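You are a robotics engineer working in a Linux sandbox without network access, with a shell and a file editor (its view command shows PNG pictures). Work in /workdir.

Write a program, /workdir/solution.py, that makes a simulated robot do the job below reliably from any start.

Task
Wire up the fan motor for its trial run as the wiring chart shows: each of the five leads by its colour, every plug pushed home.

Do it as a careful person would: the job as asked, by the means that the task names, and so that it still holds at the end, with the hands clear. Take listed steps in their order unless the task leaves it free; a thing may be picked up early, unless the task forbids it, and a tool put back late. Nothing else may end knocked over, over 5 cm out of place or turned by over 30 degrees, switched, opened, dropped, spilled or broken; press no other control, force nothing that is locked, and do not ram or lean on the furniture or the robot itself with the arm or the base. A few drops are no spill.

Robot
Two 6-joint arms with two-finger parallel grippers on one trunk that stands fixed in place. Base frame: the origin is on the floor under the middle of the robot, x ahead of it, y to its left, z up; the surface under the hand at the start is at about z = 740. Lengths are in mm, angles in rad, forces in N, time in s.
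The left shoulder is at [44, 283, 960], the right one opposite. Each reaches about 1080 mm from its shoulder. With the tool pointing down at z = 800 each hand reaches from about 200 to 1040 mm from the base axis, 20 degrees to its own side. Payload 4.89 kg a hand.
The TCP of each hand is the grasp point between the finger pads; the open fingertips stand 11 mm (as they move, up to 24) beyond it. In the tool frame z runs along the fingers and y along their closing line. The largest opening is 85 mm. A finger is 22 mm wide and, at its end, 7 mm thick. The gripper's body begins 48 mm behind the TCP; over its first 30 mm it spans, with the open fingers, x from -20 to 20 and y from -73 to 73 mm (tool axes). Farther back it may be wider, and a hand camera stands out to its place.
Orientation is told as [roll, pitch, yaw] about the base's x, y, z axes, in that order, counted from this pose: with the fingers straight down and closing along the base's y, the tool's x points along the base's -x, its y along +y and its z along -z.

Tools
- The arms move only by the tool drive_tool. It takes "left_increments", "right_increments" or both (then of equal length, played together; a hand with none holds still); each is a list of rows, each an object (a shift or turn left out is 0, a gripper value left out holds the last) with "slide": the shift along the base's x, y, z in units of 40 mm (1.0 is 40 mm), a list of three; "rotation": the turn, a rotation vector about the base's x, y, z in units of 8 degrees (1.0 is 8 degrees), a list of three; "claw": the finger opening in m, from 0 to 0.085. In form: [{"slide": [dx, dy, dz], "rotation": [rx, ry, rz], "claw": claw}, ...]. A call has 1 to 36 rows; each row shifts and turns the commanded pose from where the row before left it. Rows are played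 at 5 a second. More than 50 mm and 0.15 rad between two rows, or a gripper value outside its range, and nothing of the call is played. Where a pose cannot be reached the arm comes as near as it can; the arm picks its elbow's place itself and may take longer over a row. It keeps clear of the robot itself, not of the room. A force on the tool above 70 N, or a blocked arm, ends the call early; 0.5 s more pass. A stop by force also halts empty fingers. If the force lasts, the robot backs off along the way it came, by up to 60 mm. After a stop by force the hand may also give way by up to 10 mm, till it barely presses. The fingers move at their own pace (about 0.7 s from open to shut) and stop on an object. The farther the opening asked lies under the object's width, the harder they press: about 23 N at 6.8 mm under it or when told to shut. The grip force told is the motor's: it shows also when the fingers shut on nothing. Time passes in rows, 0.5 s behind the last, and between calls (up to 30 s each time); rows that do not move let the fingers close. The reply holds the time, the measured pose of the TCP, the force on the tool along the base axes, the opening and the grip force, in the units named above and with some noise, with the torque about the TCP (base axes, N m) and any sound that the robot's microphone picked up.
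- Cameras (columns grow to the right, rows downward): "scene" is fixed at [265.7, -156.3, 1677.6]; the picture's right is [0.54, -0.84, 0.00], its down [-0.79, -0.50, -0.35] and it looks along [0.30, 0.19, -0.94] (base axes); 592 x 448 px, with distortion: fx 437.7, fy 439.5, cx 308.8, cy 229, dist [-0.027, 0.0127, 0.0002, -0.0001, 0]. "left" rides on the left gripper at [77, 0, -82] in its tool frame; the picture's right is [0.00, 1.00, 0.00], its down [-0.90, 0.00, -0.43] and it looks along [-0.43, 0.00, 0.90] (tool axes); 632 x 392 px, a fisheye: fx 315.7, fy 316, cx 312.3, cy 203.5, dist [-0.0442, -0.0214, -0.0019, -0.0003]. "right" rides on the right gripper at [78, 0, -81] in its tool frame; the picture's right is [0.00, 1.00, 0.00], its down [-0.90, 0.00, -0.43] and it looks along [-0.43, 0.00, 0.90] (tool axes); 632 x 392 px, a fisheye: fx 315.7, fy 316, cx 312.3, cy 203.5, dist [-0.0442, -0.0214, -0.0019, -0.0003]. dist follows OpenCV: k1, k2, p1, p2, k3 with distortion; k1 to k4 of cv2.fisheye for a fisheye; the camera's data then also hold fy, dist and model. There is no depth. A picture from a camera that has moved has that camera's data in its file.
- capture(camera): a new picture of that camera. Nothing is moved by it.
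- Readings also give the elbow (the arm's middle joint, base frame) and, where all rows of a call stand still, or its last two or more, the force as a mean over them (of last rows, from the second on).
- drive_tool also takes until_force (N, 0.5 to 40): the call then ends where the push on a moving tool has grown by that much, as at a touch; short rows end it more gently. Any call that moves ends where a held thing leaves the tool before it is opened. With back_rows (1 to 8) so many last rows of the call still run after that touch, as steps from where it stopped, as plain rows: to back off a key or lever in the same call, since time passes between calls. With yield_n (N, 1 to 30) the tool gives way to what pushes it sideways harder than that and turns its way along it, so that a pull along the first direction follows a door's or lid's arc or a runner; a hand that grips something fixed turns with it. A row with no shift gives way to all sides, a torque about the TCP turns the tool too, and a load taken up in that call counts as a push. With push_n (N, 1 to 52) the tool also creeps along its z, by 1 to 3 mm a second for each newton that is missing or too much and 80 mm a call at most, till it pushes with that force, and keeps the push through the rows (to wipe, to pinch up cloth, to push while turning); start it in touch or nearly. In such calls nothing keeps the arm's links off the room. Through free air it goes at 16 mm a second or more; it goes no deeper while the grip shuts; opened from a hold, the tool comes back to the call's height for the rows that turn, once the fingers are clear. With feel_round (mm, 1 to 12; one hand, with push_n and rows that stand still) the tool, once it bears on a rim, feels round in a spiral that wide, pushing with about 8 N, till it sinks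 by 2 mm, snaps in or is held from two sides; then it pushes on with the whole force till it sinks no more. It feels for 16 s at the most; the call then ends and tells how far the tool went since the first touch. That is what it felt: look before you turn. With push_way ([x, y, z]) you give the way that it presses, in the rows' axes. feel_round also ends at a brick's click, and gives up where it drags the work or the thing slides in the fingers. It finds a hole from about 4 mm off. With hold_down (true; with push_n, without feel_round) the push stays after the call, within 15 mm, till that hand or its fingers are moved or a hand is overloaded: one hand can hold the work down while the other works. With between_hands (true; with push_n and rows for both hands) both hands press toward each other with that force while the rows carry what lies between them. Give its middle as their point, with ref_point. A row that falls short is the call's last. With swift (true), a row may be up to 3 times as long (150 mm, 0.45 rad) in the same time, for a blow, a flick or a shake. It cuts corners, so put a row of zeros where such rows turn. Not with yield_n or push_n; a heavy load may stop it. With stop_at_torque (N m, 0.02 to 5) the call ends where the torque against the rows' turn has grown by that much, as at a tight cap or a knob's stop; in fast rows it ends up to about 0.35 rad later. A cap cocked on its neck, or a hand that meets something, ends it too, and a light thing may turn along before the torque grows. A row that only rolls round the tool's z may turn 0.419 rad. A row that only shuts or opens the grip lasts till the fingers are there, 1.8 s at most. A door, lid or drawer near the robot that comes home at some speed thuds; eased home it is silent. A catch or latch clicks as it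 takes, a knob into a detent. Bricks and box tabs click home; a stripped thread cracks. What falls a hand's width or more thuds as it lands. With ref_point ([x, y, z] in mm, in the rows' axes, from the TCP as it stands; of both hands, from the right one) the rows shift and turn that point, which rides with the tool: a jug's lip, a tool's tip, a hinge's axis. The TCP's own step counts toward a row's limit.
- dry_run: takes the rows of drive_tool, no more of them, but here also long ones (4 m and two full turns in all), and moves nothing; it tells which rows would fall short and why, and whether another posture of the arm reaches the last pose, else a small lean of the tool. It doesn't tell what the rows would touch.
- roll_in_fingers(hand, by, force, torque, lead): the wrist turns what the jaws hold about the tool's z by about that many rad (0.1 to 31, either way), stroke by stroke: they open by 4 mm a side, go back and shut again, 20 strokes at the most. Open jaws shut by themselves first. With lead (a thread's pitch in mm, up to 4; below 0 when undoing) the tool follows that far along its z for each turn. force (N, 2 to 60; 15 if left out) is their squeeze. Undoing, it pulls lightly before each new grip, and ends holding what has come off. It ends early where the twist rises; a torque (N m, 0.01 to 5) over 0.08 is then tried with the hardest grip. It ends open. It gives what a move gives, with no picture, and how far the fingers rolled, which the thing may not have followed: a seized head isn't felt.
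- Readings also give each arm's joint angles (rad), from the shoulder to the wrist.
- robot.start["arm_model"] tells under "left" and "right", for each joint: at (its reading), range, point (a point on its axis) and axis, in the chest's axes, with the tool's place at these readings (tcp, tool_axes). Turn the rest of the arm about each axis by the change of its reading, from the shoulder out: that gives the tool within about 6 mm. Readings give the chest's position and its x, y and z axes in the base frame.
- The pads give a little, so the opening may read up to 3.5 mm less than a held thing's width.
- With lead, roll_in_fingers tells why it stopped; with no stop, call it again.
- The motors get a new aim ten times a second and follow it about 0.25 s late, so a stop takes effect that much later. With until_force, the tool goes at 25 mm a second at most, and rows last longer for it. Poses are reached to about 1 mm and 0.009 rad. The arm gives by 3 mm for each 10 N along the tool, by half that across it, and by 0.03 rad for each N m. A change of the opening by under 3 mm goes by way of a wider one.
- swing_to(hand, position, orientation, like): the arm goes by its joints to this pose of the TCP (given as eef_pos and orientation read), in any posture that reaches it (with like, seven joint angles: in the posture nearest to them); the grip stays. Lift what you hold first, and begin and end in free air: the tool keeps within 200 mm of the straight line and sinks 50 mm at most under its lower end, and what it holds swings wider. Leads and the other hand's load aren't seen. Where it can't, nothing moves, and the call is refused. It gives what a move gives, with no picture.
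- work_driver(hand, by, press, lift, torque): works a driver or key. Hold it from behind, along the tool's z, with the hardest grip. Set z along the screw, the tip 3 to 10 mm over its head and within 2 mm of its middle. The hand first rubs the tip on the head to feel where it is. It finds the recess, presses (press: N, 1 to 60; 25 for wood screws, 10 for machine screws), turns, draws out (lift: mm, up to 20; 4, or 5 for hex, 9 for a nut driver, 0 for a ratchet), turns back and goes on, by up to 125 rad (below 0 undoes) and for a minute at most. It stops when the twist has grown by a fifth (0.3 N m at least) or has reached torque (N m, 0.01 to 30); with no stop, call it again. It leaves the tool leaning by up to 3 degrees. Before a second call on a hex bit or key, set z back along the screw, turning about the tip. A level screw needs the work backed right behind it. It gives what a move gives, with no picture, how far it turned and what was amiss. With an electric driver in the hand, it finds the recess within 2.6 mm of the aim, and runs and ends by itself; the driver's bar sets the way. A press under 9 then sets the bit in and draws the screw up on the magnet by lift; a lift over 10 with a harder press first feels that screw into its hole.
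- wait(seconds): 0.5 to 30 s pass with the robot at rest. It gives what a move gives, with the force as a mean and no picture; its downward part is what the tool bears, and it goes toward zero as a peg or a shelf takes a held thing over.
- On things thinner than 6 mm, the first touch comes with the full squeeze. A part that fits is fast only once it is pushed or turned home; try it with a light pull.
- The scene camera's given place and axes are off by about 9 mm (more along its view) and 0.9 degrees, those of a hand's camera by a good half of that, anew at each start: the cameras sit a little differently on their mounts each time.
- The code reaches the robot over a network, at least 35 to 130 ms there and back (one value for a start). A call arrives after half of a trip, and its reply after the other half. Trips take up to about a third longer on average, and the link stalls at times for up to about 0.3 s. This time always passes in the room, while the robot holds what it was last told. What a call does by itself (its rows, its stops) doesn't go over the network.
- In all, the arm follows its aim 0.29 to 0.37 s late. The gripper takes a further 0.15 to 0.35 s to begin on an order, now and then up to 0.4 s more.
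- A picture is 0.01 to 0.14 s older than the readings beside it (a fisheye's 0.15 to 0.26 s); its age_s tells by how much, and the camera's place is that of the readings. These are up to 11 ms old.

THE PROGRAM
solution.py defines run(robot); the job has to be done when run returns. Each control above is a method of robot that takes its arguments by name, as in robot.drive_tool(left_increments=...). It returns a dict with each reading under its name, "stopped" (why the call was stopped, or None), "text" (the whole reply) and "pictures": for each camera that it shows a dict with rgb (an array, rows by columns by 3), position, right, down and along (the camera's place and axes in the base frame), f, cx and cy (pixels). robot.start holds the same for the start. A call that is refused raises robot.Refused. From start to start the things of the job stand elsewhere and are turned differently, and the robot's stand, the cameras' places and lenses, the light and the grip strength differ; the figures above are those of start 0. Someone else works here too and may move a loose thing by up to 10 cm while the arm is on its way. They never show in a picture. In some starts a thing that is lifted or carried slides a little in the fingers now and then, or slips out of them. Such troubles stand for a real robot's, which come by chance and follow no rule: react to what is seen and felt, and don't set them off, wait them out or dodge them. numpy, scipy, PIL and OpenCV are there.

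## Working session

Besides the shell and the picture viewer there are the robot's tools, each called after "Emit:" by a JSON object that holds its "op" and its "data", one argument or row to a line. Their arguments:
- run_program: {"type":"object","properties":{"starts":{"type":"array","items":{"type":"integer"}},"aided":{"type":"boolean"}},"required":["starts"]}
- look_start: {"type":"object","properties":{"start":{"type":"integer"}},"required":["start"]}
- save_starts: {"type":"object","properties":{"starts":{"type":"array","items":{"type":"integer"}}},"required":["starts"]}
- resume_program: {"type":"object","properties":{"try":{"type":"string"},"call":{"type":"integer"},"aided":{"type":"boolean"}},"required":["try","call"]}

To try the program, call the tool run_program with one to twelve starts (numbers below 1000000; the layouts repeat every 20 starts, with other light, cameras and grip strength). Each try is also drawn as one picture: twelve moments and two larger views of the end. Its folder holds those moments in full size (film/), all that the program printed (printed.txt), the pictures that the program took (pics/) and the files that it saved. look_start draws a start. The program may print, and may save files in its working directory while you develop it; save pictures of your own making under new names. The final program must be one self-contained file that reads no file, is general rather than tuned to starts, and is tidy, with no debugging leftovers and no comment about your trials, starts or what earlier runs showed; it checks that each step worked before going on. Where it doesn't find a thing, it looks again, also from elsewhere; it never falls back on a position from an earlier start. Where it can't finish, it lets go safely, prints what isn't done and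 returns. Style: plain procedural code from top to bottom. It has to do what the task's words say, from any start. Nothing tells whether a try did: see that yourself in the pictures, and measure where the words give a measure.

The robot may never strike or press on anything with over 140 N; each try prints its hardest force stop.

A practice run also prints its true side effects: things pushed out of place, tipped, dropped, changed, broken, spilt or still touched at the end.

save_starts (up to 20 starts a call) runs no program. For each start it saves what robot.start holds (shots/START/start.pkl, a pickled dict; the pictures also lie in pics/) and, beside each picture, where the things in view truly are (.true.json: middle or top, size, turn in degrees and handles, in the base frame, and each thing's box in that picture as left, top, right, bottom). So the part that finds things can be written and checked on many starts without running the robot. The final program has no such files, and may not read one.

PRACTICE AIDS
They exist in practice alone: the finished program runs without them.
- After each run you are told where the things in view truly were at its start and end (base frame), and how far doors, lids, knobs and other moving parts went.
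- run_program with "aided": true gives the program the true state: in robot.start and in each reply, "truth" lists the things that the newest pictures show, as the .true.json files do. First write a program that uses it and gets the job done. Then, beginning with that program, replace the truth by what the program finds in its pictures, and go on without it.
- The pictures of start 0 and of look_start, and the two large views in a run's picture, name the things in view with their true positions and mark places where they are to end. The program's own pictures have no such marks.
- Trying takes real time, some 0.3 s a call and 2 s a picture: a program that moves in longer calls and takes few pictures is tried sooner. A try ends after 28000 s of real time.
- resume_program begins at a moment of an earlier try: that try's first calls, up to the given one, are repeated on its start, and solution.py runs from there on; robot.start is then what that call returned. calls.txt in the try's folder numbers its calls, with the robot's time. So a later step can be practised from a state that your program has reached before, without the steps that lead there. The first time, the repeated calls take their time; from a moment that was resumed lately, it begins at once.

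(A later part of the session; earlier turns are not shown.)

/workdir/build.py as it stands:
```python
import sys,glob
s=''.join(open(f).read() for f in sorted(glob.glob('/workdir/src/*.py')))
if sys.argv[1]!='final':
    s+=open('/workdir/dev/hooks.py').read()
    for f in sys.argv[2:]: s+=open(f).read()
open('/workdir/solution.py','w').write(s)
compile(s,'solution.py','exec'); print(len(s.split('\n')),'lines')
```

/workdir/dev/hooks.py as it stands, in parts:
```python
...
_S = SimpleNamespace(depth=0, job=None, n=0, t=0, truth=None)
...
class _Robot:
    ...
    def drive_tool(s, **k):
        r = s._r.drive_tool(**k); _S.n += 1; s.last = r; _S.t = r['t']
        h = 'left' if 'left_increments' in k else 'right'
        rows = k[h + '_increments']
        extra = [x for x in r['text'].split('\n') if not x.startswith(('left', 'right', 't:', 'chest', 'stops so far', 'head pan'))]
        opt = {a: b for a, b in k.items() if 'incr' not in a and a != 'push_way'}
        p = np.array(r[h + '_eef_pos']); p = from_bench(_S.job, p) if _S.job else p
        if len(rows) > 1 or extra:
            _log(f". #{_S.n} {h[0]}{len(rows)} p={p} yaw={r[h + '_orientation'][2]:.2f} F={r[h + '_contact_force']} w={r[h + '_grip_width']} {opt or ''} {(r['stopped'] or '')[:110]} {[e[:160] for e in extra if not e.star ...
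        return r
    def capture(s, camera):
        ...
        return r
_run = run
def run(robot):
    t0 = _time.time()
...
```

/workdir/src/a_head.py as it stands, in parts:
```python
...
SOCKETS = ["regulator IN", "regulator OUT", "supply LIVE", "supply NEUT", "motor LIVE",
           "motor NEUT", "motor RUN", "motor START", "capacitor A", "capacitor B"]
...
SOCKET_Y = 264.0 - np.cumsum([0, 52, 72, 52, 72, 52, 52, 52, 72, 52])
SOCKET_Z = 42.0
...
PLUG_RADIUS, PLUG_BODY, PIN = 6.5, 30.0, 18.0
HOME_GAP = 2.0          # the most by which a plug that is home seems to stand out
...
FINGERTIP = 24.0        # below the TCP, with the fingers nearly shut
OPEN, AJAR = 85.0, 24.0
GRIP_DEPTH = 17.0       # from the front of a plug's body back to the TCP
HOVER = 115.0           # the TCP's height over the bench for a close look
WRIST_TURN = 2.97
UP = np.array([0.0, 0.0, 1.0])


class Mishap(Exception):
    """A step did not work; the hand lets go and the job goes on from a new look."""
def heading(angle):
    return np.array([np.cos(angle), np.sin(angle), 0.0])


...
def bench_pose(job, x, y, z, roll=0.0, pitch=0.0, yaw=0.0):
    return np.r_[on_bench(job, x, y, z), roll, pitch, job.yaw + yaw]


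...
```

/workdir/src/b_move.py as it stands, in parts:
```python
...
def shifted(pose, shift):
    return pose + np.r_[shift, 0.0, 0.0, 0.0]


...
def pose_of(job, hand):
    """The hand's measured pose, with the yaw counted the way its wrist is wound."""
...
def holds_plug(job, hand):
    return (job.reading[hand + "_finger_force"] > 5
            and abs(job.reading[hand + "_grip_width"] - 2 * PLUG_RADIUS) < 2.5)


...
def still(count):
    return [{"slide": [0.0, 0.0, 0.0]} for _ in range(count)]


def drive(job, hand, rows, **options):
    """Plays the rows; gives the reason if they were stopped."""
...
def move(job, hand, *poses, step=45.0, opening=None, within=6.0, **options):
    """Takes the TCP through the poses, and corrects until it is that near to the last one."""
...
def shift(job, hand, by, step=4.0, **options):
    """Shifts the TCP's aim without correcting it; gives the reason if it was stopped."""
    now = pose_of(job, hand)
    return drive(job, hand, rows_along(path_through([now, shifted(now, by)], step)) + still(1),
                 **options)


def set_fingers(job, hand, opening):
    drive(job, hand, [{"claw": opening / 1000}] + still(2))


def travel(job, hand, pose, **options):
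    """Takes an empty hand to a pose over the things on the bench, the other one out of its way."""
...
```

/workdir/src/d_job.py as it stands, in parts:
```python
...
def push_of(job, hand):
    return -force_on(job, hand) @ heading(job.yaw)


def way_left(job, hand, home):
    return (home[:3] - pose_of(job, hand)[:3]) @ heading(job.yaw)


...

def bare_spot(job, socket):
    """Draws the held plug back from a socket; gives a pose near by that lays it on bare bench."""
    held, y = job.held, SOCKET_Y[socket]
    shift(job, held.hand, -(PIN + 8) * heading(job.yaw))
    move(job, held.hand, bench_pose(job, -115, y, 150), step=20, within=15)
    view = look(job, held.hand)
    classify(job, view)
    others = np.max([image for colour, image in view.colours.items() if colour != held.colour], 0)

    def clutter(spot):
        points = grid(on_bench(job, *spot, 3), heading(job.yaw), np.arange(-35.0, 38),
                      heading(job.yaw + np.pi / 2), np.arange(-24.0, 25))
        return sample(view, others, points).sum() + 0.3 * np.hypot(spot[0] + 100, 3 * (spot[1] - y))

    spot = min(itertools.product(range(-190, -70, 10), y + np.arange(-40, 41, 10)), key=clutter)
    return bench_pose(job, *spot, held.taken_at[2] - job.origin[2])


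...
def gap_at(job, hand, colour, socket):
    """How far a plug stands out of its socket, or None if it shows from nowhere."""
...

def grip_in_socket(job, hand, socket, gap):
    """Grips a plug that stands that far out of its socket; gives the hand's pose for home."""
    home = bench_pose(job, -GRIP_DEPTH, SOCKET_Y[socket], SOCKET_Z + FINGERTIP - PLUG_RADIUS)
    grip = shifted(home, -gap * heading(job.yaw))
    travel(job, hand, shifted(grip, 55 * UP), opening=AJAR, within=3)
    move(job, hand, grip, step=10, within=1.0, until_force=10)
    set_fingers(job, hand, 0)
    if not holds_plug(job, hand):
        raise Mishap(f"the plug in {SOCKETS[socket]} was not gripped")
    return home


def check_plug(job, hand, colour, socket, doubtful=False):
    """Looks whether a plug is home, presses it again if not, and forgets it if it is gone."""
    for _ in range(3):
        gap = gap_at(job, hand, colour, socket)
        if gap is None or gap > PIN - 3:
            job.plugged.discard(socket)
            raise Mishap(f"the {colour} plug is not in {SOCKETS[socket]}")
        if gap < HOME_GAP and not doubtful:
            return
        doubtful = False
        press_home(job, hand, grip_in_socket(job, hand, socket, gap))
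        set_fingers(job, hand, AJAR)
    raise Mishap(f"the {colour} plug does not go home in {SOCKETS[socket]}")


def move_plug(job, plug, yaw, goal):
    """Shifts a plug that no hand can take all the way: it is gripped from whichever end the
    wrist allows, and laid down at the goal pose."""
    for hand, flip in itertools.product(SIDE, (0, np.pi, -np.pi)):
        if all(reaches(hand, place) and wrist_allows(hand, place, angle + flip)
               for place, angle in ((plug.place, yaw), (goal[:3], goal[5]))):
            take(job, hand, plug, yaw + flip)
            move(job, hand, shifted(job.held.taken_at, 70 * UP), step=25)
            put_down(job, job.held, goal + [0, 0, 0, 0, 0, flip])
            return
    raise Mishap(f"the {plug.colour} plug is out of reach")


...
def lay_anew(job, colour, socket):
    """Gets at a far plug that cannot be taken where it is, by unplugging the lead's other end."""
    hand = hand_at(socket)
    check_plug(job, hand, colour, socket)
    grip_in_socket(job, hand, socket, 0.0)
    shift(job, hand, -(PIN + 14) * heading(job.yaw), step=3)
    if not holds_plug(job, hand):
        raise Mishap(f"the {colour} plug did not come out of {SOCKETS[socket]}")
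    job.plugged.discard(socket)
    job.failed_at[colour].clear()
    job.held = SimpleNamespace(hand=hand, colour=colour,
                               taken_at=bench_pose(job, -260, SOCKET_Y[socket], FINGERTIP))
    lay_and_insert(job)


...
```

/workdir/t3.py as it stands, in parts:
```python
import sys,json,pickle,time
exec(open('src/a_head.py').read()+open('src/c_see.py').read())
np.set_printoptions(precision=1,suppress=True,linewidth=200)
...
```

View /workdir/v/a.png

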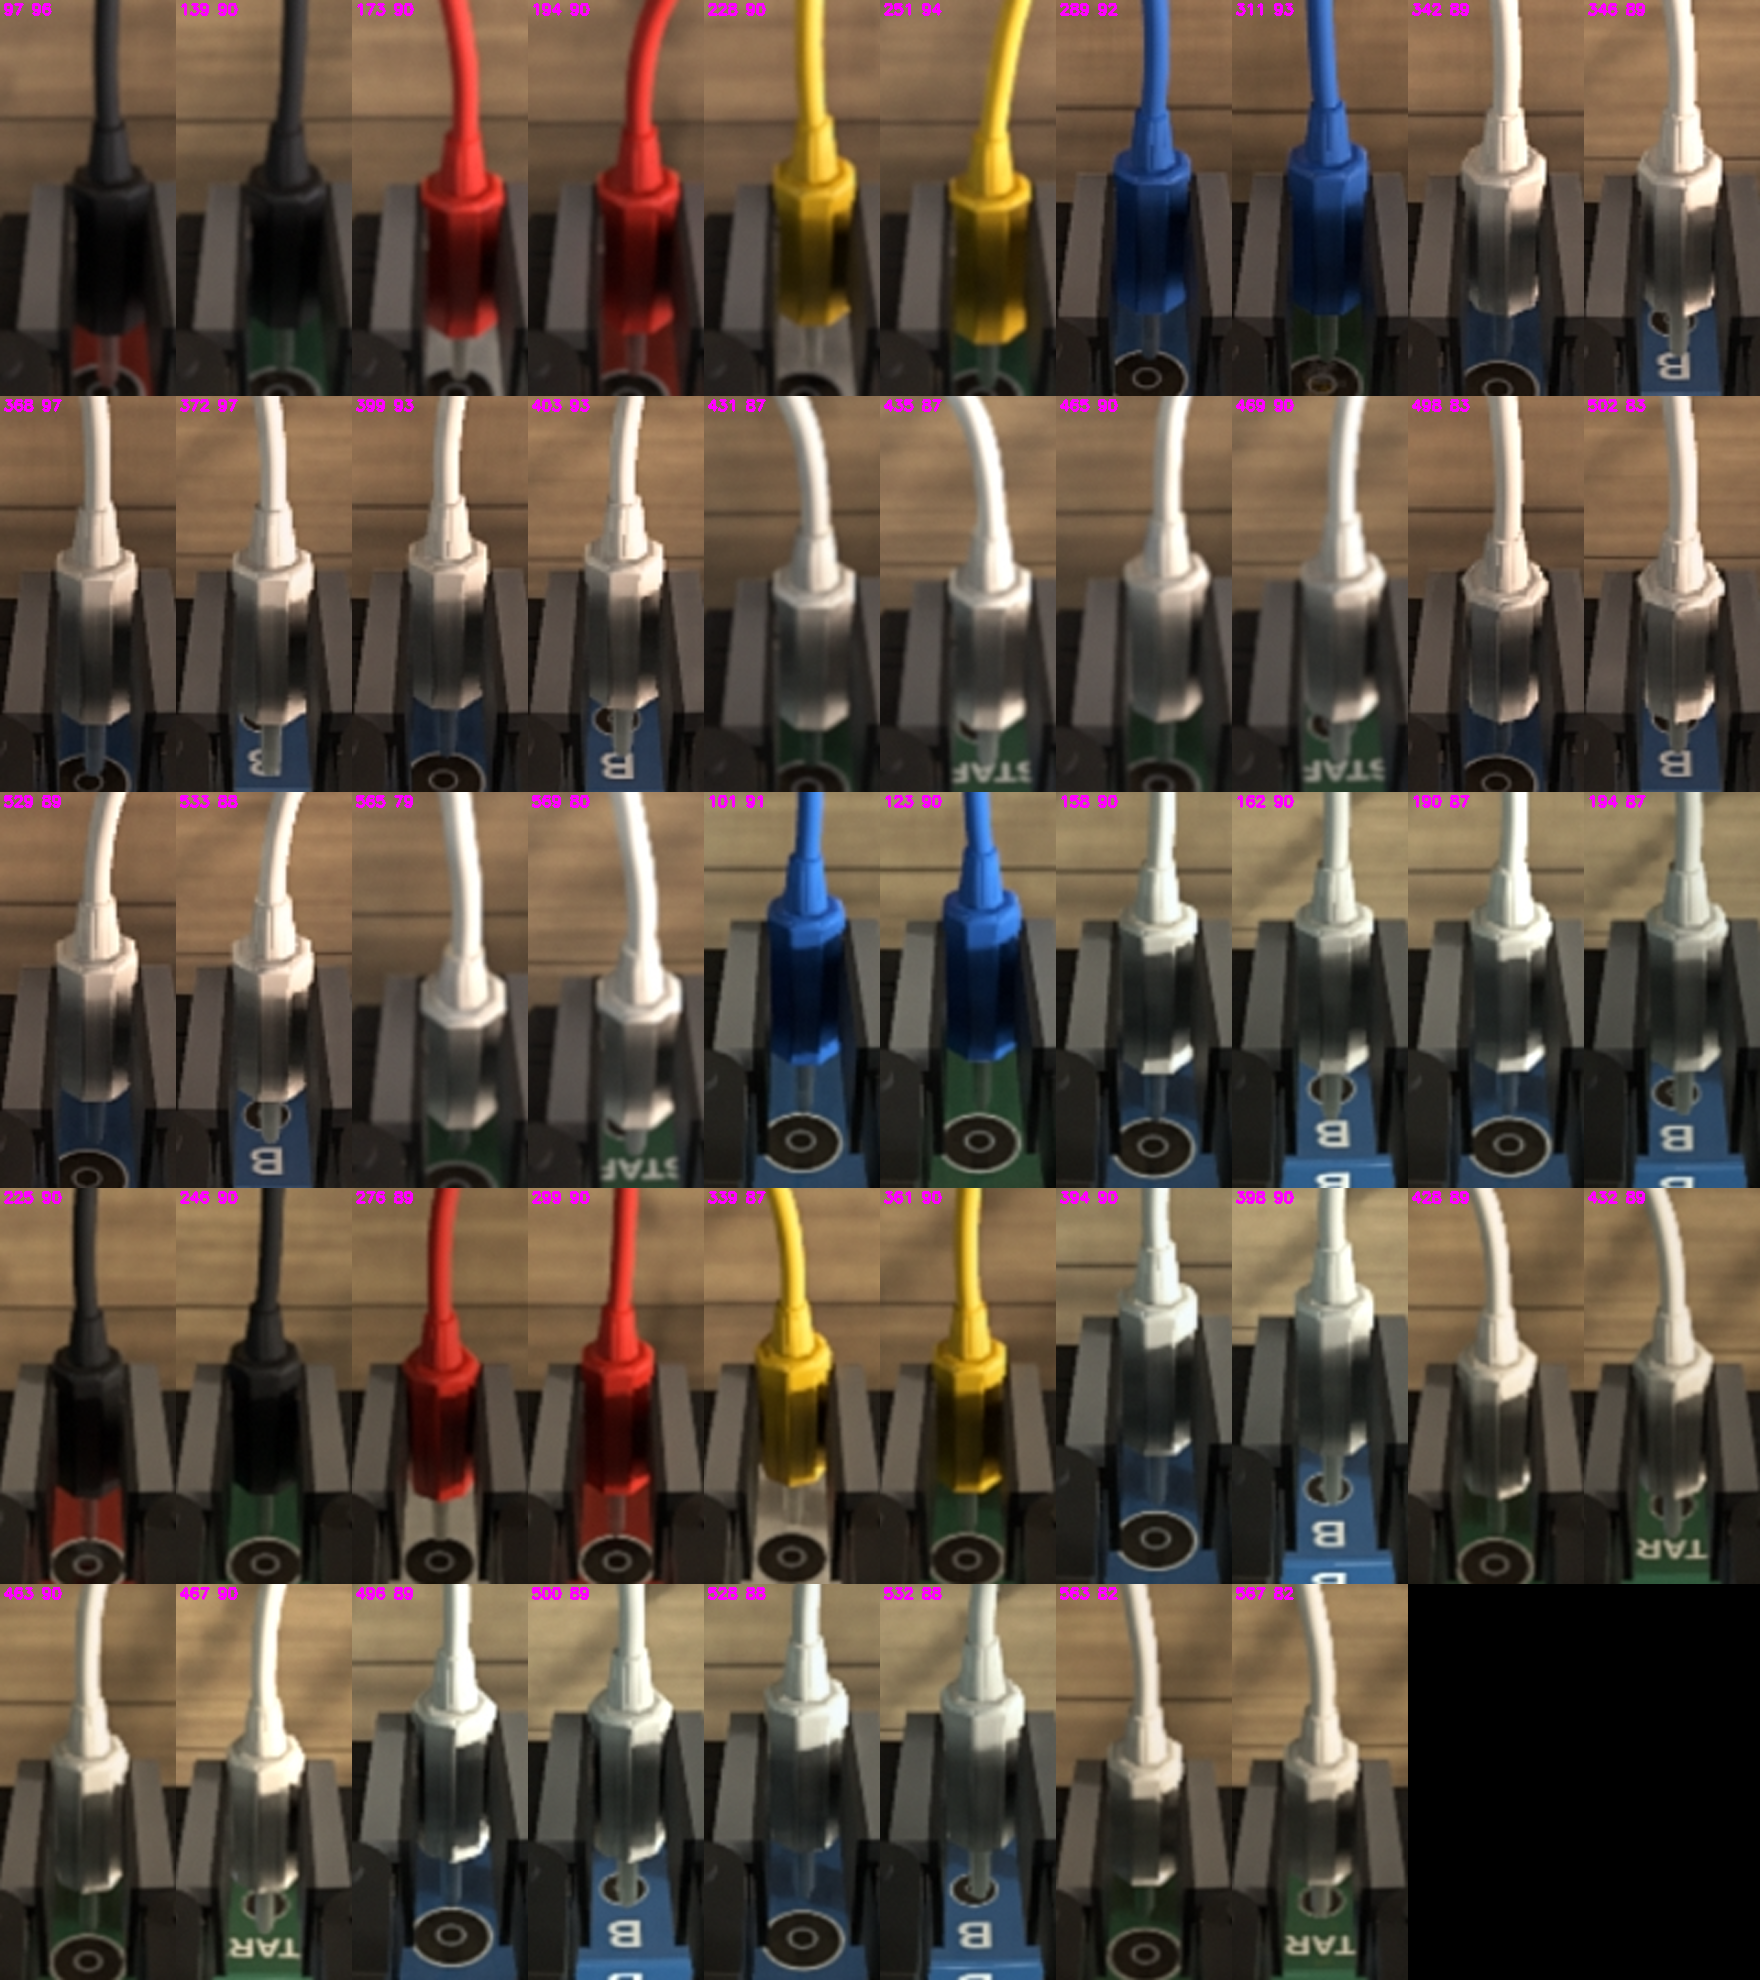

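```bash
cd /workdir && python3 - <<'E'
D='src/d_job.py'
s=open(D).read()
a=s.index("def way_left(job, hand, home):"); b=s.index("def bare_spot")
s=s[:a]+'''def way_to(job, hand, pose):
    return (pose[:3] - pose_of(job, hand)[:3]) @ heading(job.yaw)


def press_home(job, hand):
    """Presses a plug in till it has snapped or takes a firm push; gives how far it went."""
    start, ahead = pose_of(job, hand), heading(job.yaw)
    for _ in range(8):
        if push_of(job, hand) < (14 if job.snapped else 25):
            shift(job, hand, 3.5 * ahead)
    shift(job, hand, -GIVE * (push_of(job, hand) - 1) * ahead)
    return -way_to(job, hand, start)


def push_in(job, socket):
    """Brings the held plug's pin into a socket and presses it home; gives whether it is fast."""
    hand, ahead = job.held.hand, heading(job.yaw)
    height = job.held.taken_at[2] - job.origin[2] - PLUG_RADIUS + SOCKET_Z
    home = bench_pose(job, -GRIP_DEPTH, SOCKET_Y[socket], height)
    move(job, hand, shifted(home, -(PIN + 10) * ahead), step=20, within=0.9)
    job.snapped = False
    shift(job, hand, home[:3] - 6 * ahead - pose_of(job, hand)[:3], step=3, until_force=13)
    if way_to(job, hand, home) > PIN - 6:
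        drive(job, hand, still(3), push_n=12, push_way=ahead.tolist(), feel_round=6)
    if way_to(job, hand, home) > PIN - 6:
        return False
    press_home(job, hand)
    if not job.snapped:
        shift(job, hand, -2 * ahead)
    return job.snapped or push_of(job, hand) < -3


'''+s[b:]
a=s.index("def grip_in_socket"); b=s.index("def move_plug")
s=s[:a]+'''def grip_in_socket(job, hand, socket, gap):
    """Grips a plug that stands that far out of its socket."""
    grip = bench_pose(job, -GRIP_DEPTH - gap, SOCKET_Y[socket], SOCKET_Z + FINGERTIP - PLUG_RADIUS)
    travel(job, hand, shifted(grip, 55 * UP), opening=AJAR, within=3)
    move(job, hand, grip, step=10, within=1.0, until_force=10)
    set_fingers(job, hand, 0)
    if not holds_plug(job, hand):
        job.plugged.discard(socket)
        raise Mishap(f"there is no plug in {SOCKETS[socket]}")


def check_plug(job, hand, colour, socket, doubtful=False):
    """Makes sure that a plug is home. One that is not seen to be is gripped and pressed again,
    until it is or a firm push takes it no farther."""
    for presses in range(3):
        gap = gap_at(job, hand, colour, socket)
        if gap is not None and gap < HOME_GAP and (presses or not doubtful):
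            return
        grip_in_socket(job, hand, socket, np.clip(gap or 0.0, 0.0, PIN))
        job.snapped = False
        sunk = press_home(job, hand)
        set_fingers(job, hand, AJAR)
        if presses and sunk < 1.0:
            return
    raise Mishap(f"the {colour} plug does not go home in {SOCKETS[socket]}")


'''+s[b:]
s=s.replace("""    check_plug(job, hand, colour, socket)
    grip_in_socket(job, hand, socket, 0.0)""","""    grip_in_socket(job, hand, socket, 0.0)""")
open(D,'w').write(s)
A='src/a_head.py'; s=open(A).read()
s=s.replace("WRIST_TURN = 2.97\n","WRIST_TURN = 2.97\nGIVE = 0.3              # how far the arm gives for each N\n"); open(A,'w').write(s)
E
for r in 16 17 19; do echo == $r; grep -B32 -A3 MISHAP runs/015_start$r/log.txt | sed 's/^ *//' | cut -c1-210 | tail -n $([ $r = 17 ] && echo 16 || echo 22); done
```

```text
== 16
> insert 6 #92 t=176.1
. #93 r4 p=[-45.  -88.1  61.5] yaw=0.00 F=[0.3, -0.4, 0.2] w=12.8   
T held [  6.5  -0.3 -20.3] -90.0 87
= find_shoulder 2.00
. #96 r9 p=[-33.  -87.4  63.2] yaw=0.00 F=[0.9, 0.0, 2.9] w=12.8 {'until_force': 13} stopped in row 8 (right hand): the force on the tool changed by as much as was asked; the commanded pose now l 
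. #97 r3 p=[-24.2 -87.4  64.4] yaw=0.00 F=[-2.6, -0.6, 1.7] w=12.8 {'push_n': 12, 'feel_round': 6} stopped in row 3 (right hand): it sank and bears again, or is held from two sides; the commanded pose is now t 
> press_home right [703.5 -82.6 801.9   0.    0.    0. ] #97 t=184.6
. #98 r5 p=[-19.  -87.3  63.7] yaw=0.00 F=[-21.1, -2.9, 0.1] w=12.8   
. #99 r3 p=[-18.8 -87.4  63.3] yaw=0.00 F=[-3.2, 0.8, -2.4] w=12.8   
. #100 r2 p=[-18.9 -87.5  63.2] yaw=0.00 F=[2.3, 0.0, -4.2] w=12.8   
> bare_spot 6 #100 t=188.8
. #101 r8 p=[-46.8 -86.7  64.5] yaw=0.00 F=[-1.1, 0.2, 0.0] w=12.8   
. #102 r7 p=[-114.4  -89.9  149.6] yaw=0.00 F=[-0.2, 0.4, -0.9] w=12.8   
T held [  5.8  -0.4 -19.3] -90.0 89
> put_down  [550.5 -72.8 766.4   0.    0.    0. ] #104 t=194.2
. #105 r6 p=[-169.3  -77.5   61.7] yaw=0.00 F=[0.0, 0.4, 0.2] w=12.8   
. #106 r10 p=[-170.8  -76.2   28.2] yaw=0.00 F=[-0.5, 0.6, 0.3] w=12.8 {'until_force': 7}  
. #107 r3 p=[-170.8  -76.2   28.3] yaw=0.00 F=[-0.7, 0.2, 0.3] w=23.5   
!! MISHAP the blue plug did not go into motor RUN #107
> let_go #107 t=200.9
. #108 r3 p=[-170.8  -76.2   28.3] yaw=0.00 F=[0.3, -0.1, -0.3] w=23.5   
. #109 r6 p=[-169.8  -77.9  114.3] yaw=0.00 F=[-0.1, 0.6, -0.2] w=23.5   
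== 17
. #33 r18 p=[-371.6 -516.   359.8] yaw=-0.01 F=[0.0, 0.1, 0.7] w=85.0   
. #34 l15 p=[-41.4 119.3 195.3] yaw=-0.00 F=[0.1, 0.7, 0.0] w=84.9   
= find_plugs [<red [-77.2  91.2] -7d s0.99 r30/30> <red [-70. 147.] -7d s0.99 r30/30> <black [-201.3  201.6] -13d s0.92 r30/18> <black [-188.  256.] -14d s0.87 r30/30> <white [-71.4 -18.3] -4d s0.99 r30/30> <wh
= choose_plug <red [-77.2  91.2] -7d s0.99 r30/30>
> take left <red [-77.2  91.2] -7d s0.99 r30/30> -0.13 #36 t=52.9
. #37 l3 p=[-66.9  90.  115.1] yaw=-0.13 F=[-0.1, -0.6, 0.4] w=23.6   
= find_plugs [<red [-76.9  91.4] -7d s0.99 r30/30> <red [-69.4 147.1] -7d s0.98 r30/30> <white [-70.6 -18.2] -4d s0.95 r30/30>]
. #40 l10 p=[-78.5  91.4  42.9] yaw=-0.13 F=[1.1, -0.1, -0.4] w=23.6 {'until_force': 10}  
. #41 l6 p=[-79.6  91.8  26.5] yaw=-0.13 F=[-0.6, -0.3, -0.9] w=23.6 {'until_force': 7}  
. #42 l3 p=[-79.6  91.8  26.4] yaw=-0.12 F=[-0.4, 0.6, 0.3] w=13.4   
> hang_and_lay [-425 530] [-305 255] -1.10 #42 t=64.3
. #43 l18 p=[-79.2  92.9 171.6] yaw=-0.12 F=[0.1, -0.2, -0.1] w=0.0  stopped in row 8 (left hand): the held thing left the tool; the commanded pose is now the measured one 
!! MISHAP the red plug slipped out of the fingers #43
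> let_go #43 t=66.5
. #44 l3 p=[-79.4  92.4 170.3] yaw=-0.12 F=[-0.4, -0.3, -1.1] w=23.9   
. #45 l2 p=[-79.4  92.4 170.3] yaw=-0.12 F=[0.0, 0.2, -0.4] w=23.9   
== 19
. #203 l26 p=[-61.5  87.8 105.2] yaw=0.01 F=[-0.5, -0.1, 0.4] w=12.8   
> insert 3 #203 t=362.7
. #204 l4 p=[-45.5  87.9  62.1] yaw=0.01 F=[0.3, -0.4, -0.2] w=12.8   
T held [  5.1  -0.2 -19.5] -90.0 98
= find_shoulder 0.25
. #207 l9 p=[-25.9  87.5  59.3] yaw=0.01 F=[-7.5, 1.9, -4.9] w=12.8 {'until_force': 13}  
> press_home left [703.4  94.4 801.7   0.    0.    0. ] #207 t=367.8
. #208 l5 p=[-20.8  87.4  60.1] yaw=0.01 F=[-28.3, 5.0, 1.2] w=12.8   
. #209 l4 p=[-21.   87.6  59.9] yaw=0.01 F=[-2.4, 1.6, -5.3] w=12.8   
. #210 l2 p=[-21.1  87.5  60.2] yaw=0.01 F=[-1.0, 1.6, -6.6] w=12.8   
> bare_spot 3 #210 t=372.0
. #211 l8 p=[-47.4  87.4  62.4] yaw=0.01 F=[-0.2, -0.9, 0.1] w=12.8   
. #212 l7 p=[-115.3   86.7  151. ] yaw=-0.00 F=[0.4, 0.2, 0.1] w=12.8   
T held [  4.9   0.1 -20.2] -90.0 93
> put_down  [620.4  94.2 766.2   0.    0.    0. ] #214 t=377.2
. #215 l5 p=[-99.9  87.6  59.7] yaw=0.00 F=[0.2, -0.2, 0.1] w=12.8   
. #216 l10 p=[-99.1  89.6  28.7] yaw=0.01 F=[0.0, -0.1, 0.2] w=12.8 {'until_force': 7} stopped in row 10 (left hand): the force on the tool changed by as much as was asked; the commanded pose now l 
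. #217 l3 p=[-99.1  89.6  28.7] yaw=0.00 F=[-1.2, -0.4, -0.1] w=23.7   
!! MISHAP the black plug did not go into supply NEUT #217
> let_go #217 t=383.5
. #218 l3 p=[-99.1  89.6  28.7] yaw=0.00 F=[0.1, 0.7, 0.5] w=23.7   
. #219 l6 p=[-98.7  89.5 114.9] yaw=0.01 F=[-0.5, -0.3, -0.4] w=23.7   
```

```bash
cd /workdir && sed -i 's/        shift(job, hand, -2 \* ahead)/        shift(job, hand, -3.5 * ahead)/' src/d_job.py && python3 - <<'E'
s=open('dev/hooks.py').read()
s=s.replace("""        if len(rows) > 1 or extra:""","""        if k.get('until_force') == 13 and r.get('truth') is not None and _S.job.held: pass
        if len(rows) > 1 or extra:""") if 0 else s
# dev only: log the true hold before each push
s=s.replace("_run = run\n","""_shift = shift
def shift(job, hand, by, step=4.0, **o):
    if o.get('until_force') == 13 and 'truth' in job.robot.start: job.robot.capture(camera=hand)
    return _shift(job, hand, by, step, **o)
_run = run
""")
open('dev/hooks.py','w').write(s)
E
python3 build.py dev && python3 - <<'E'
import ast,builtins,sys
src=open('/workdir/solution.py').read(); t=ast.parse(src)
g={n.name for n in t.body if isinstance(n,(ast.FunctionDef,ast.ClassDef))}
for n in ast.walk(t):
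    if isinstance(n,ast.Name) and isinstance(n.ctx,ast.Store): g.add(n.id)
    if isinstance(n,ast.arg): g.add(n.arg)
    if isinstance(n,ast.alias): g.add((n.asname or n.name).split('.')[0])
    if isinstance(n,ast.FunctionDef): g.add(n.name)
    if isinstance(n,ast.ExceptHandler) and n.name: g.add(n.name)
print('undefined',{n.id for n in ast.walk(t) if isinstance(n,ast.Name)}-g-set(dir(builtins)))
E
```

```text
1097 lines
undefined set()
```

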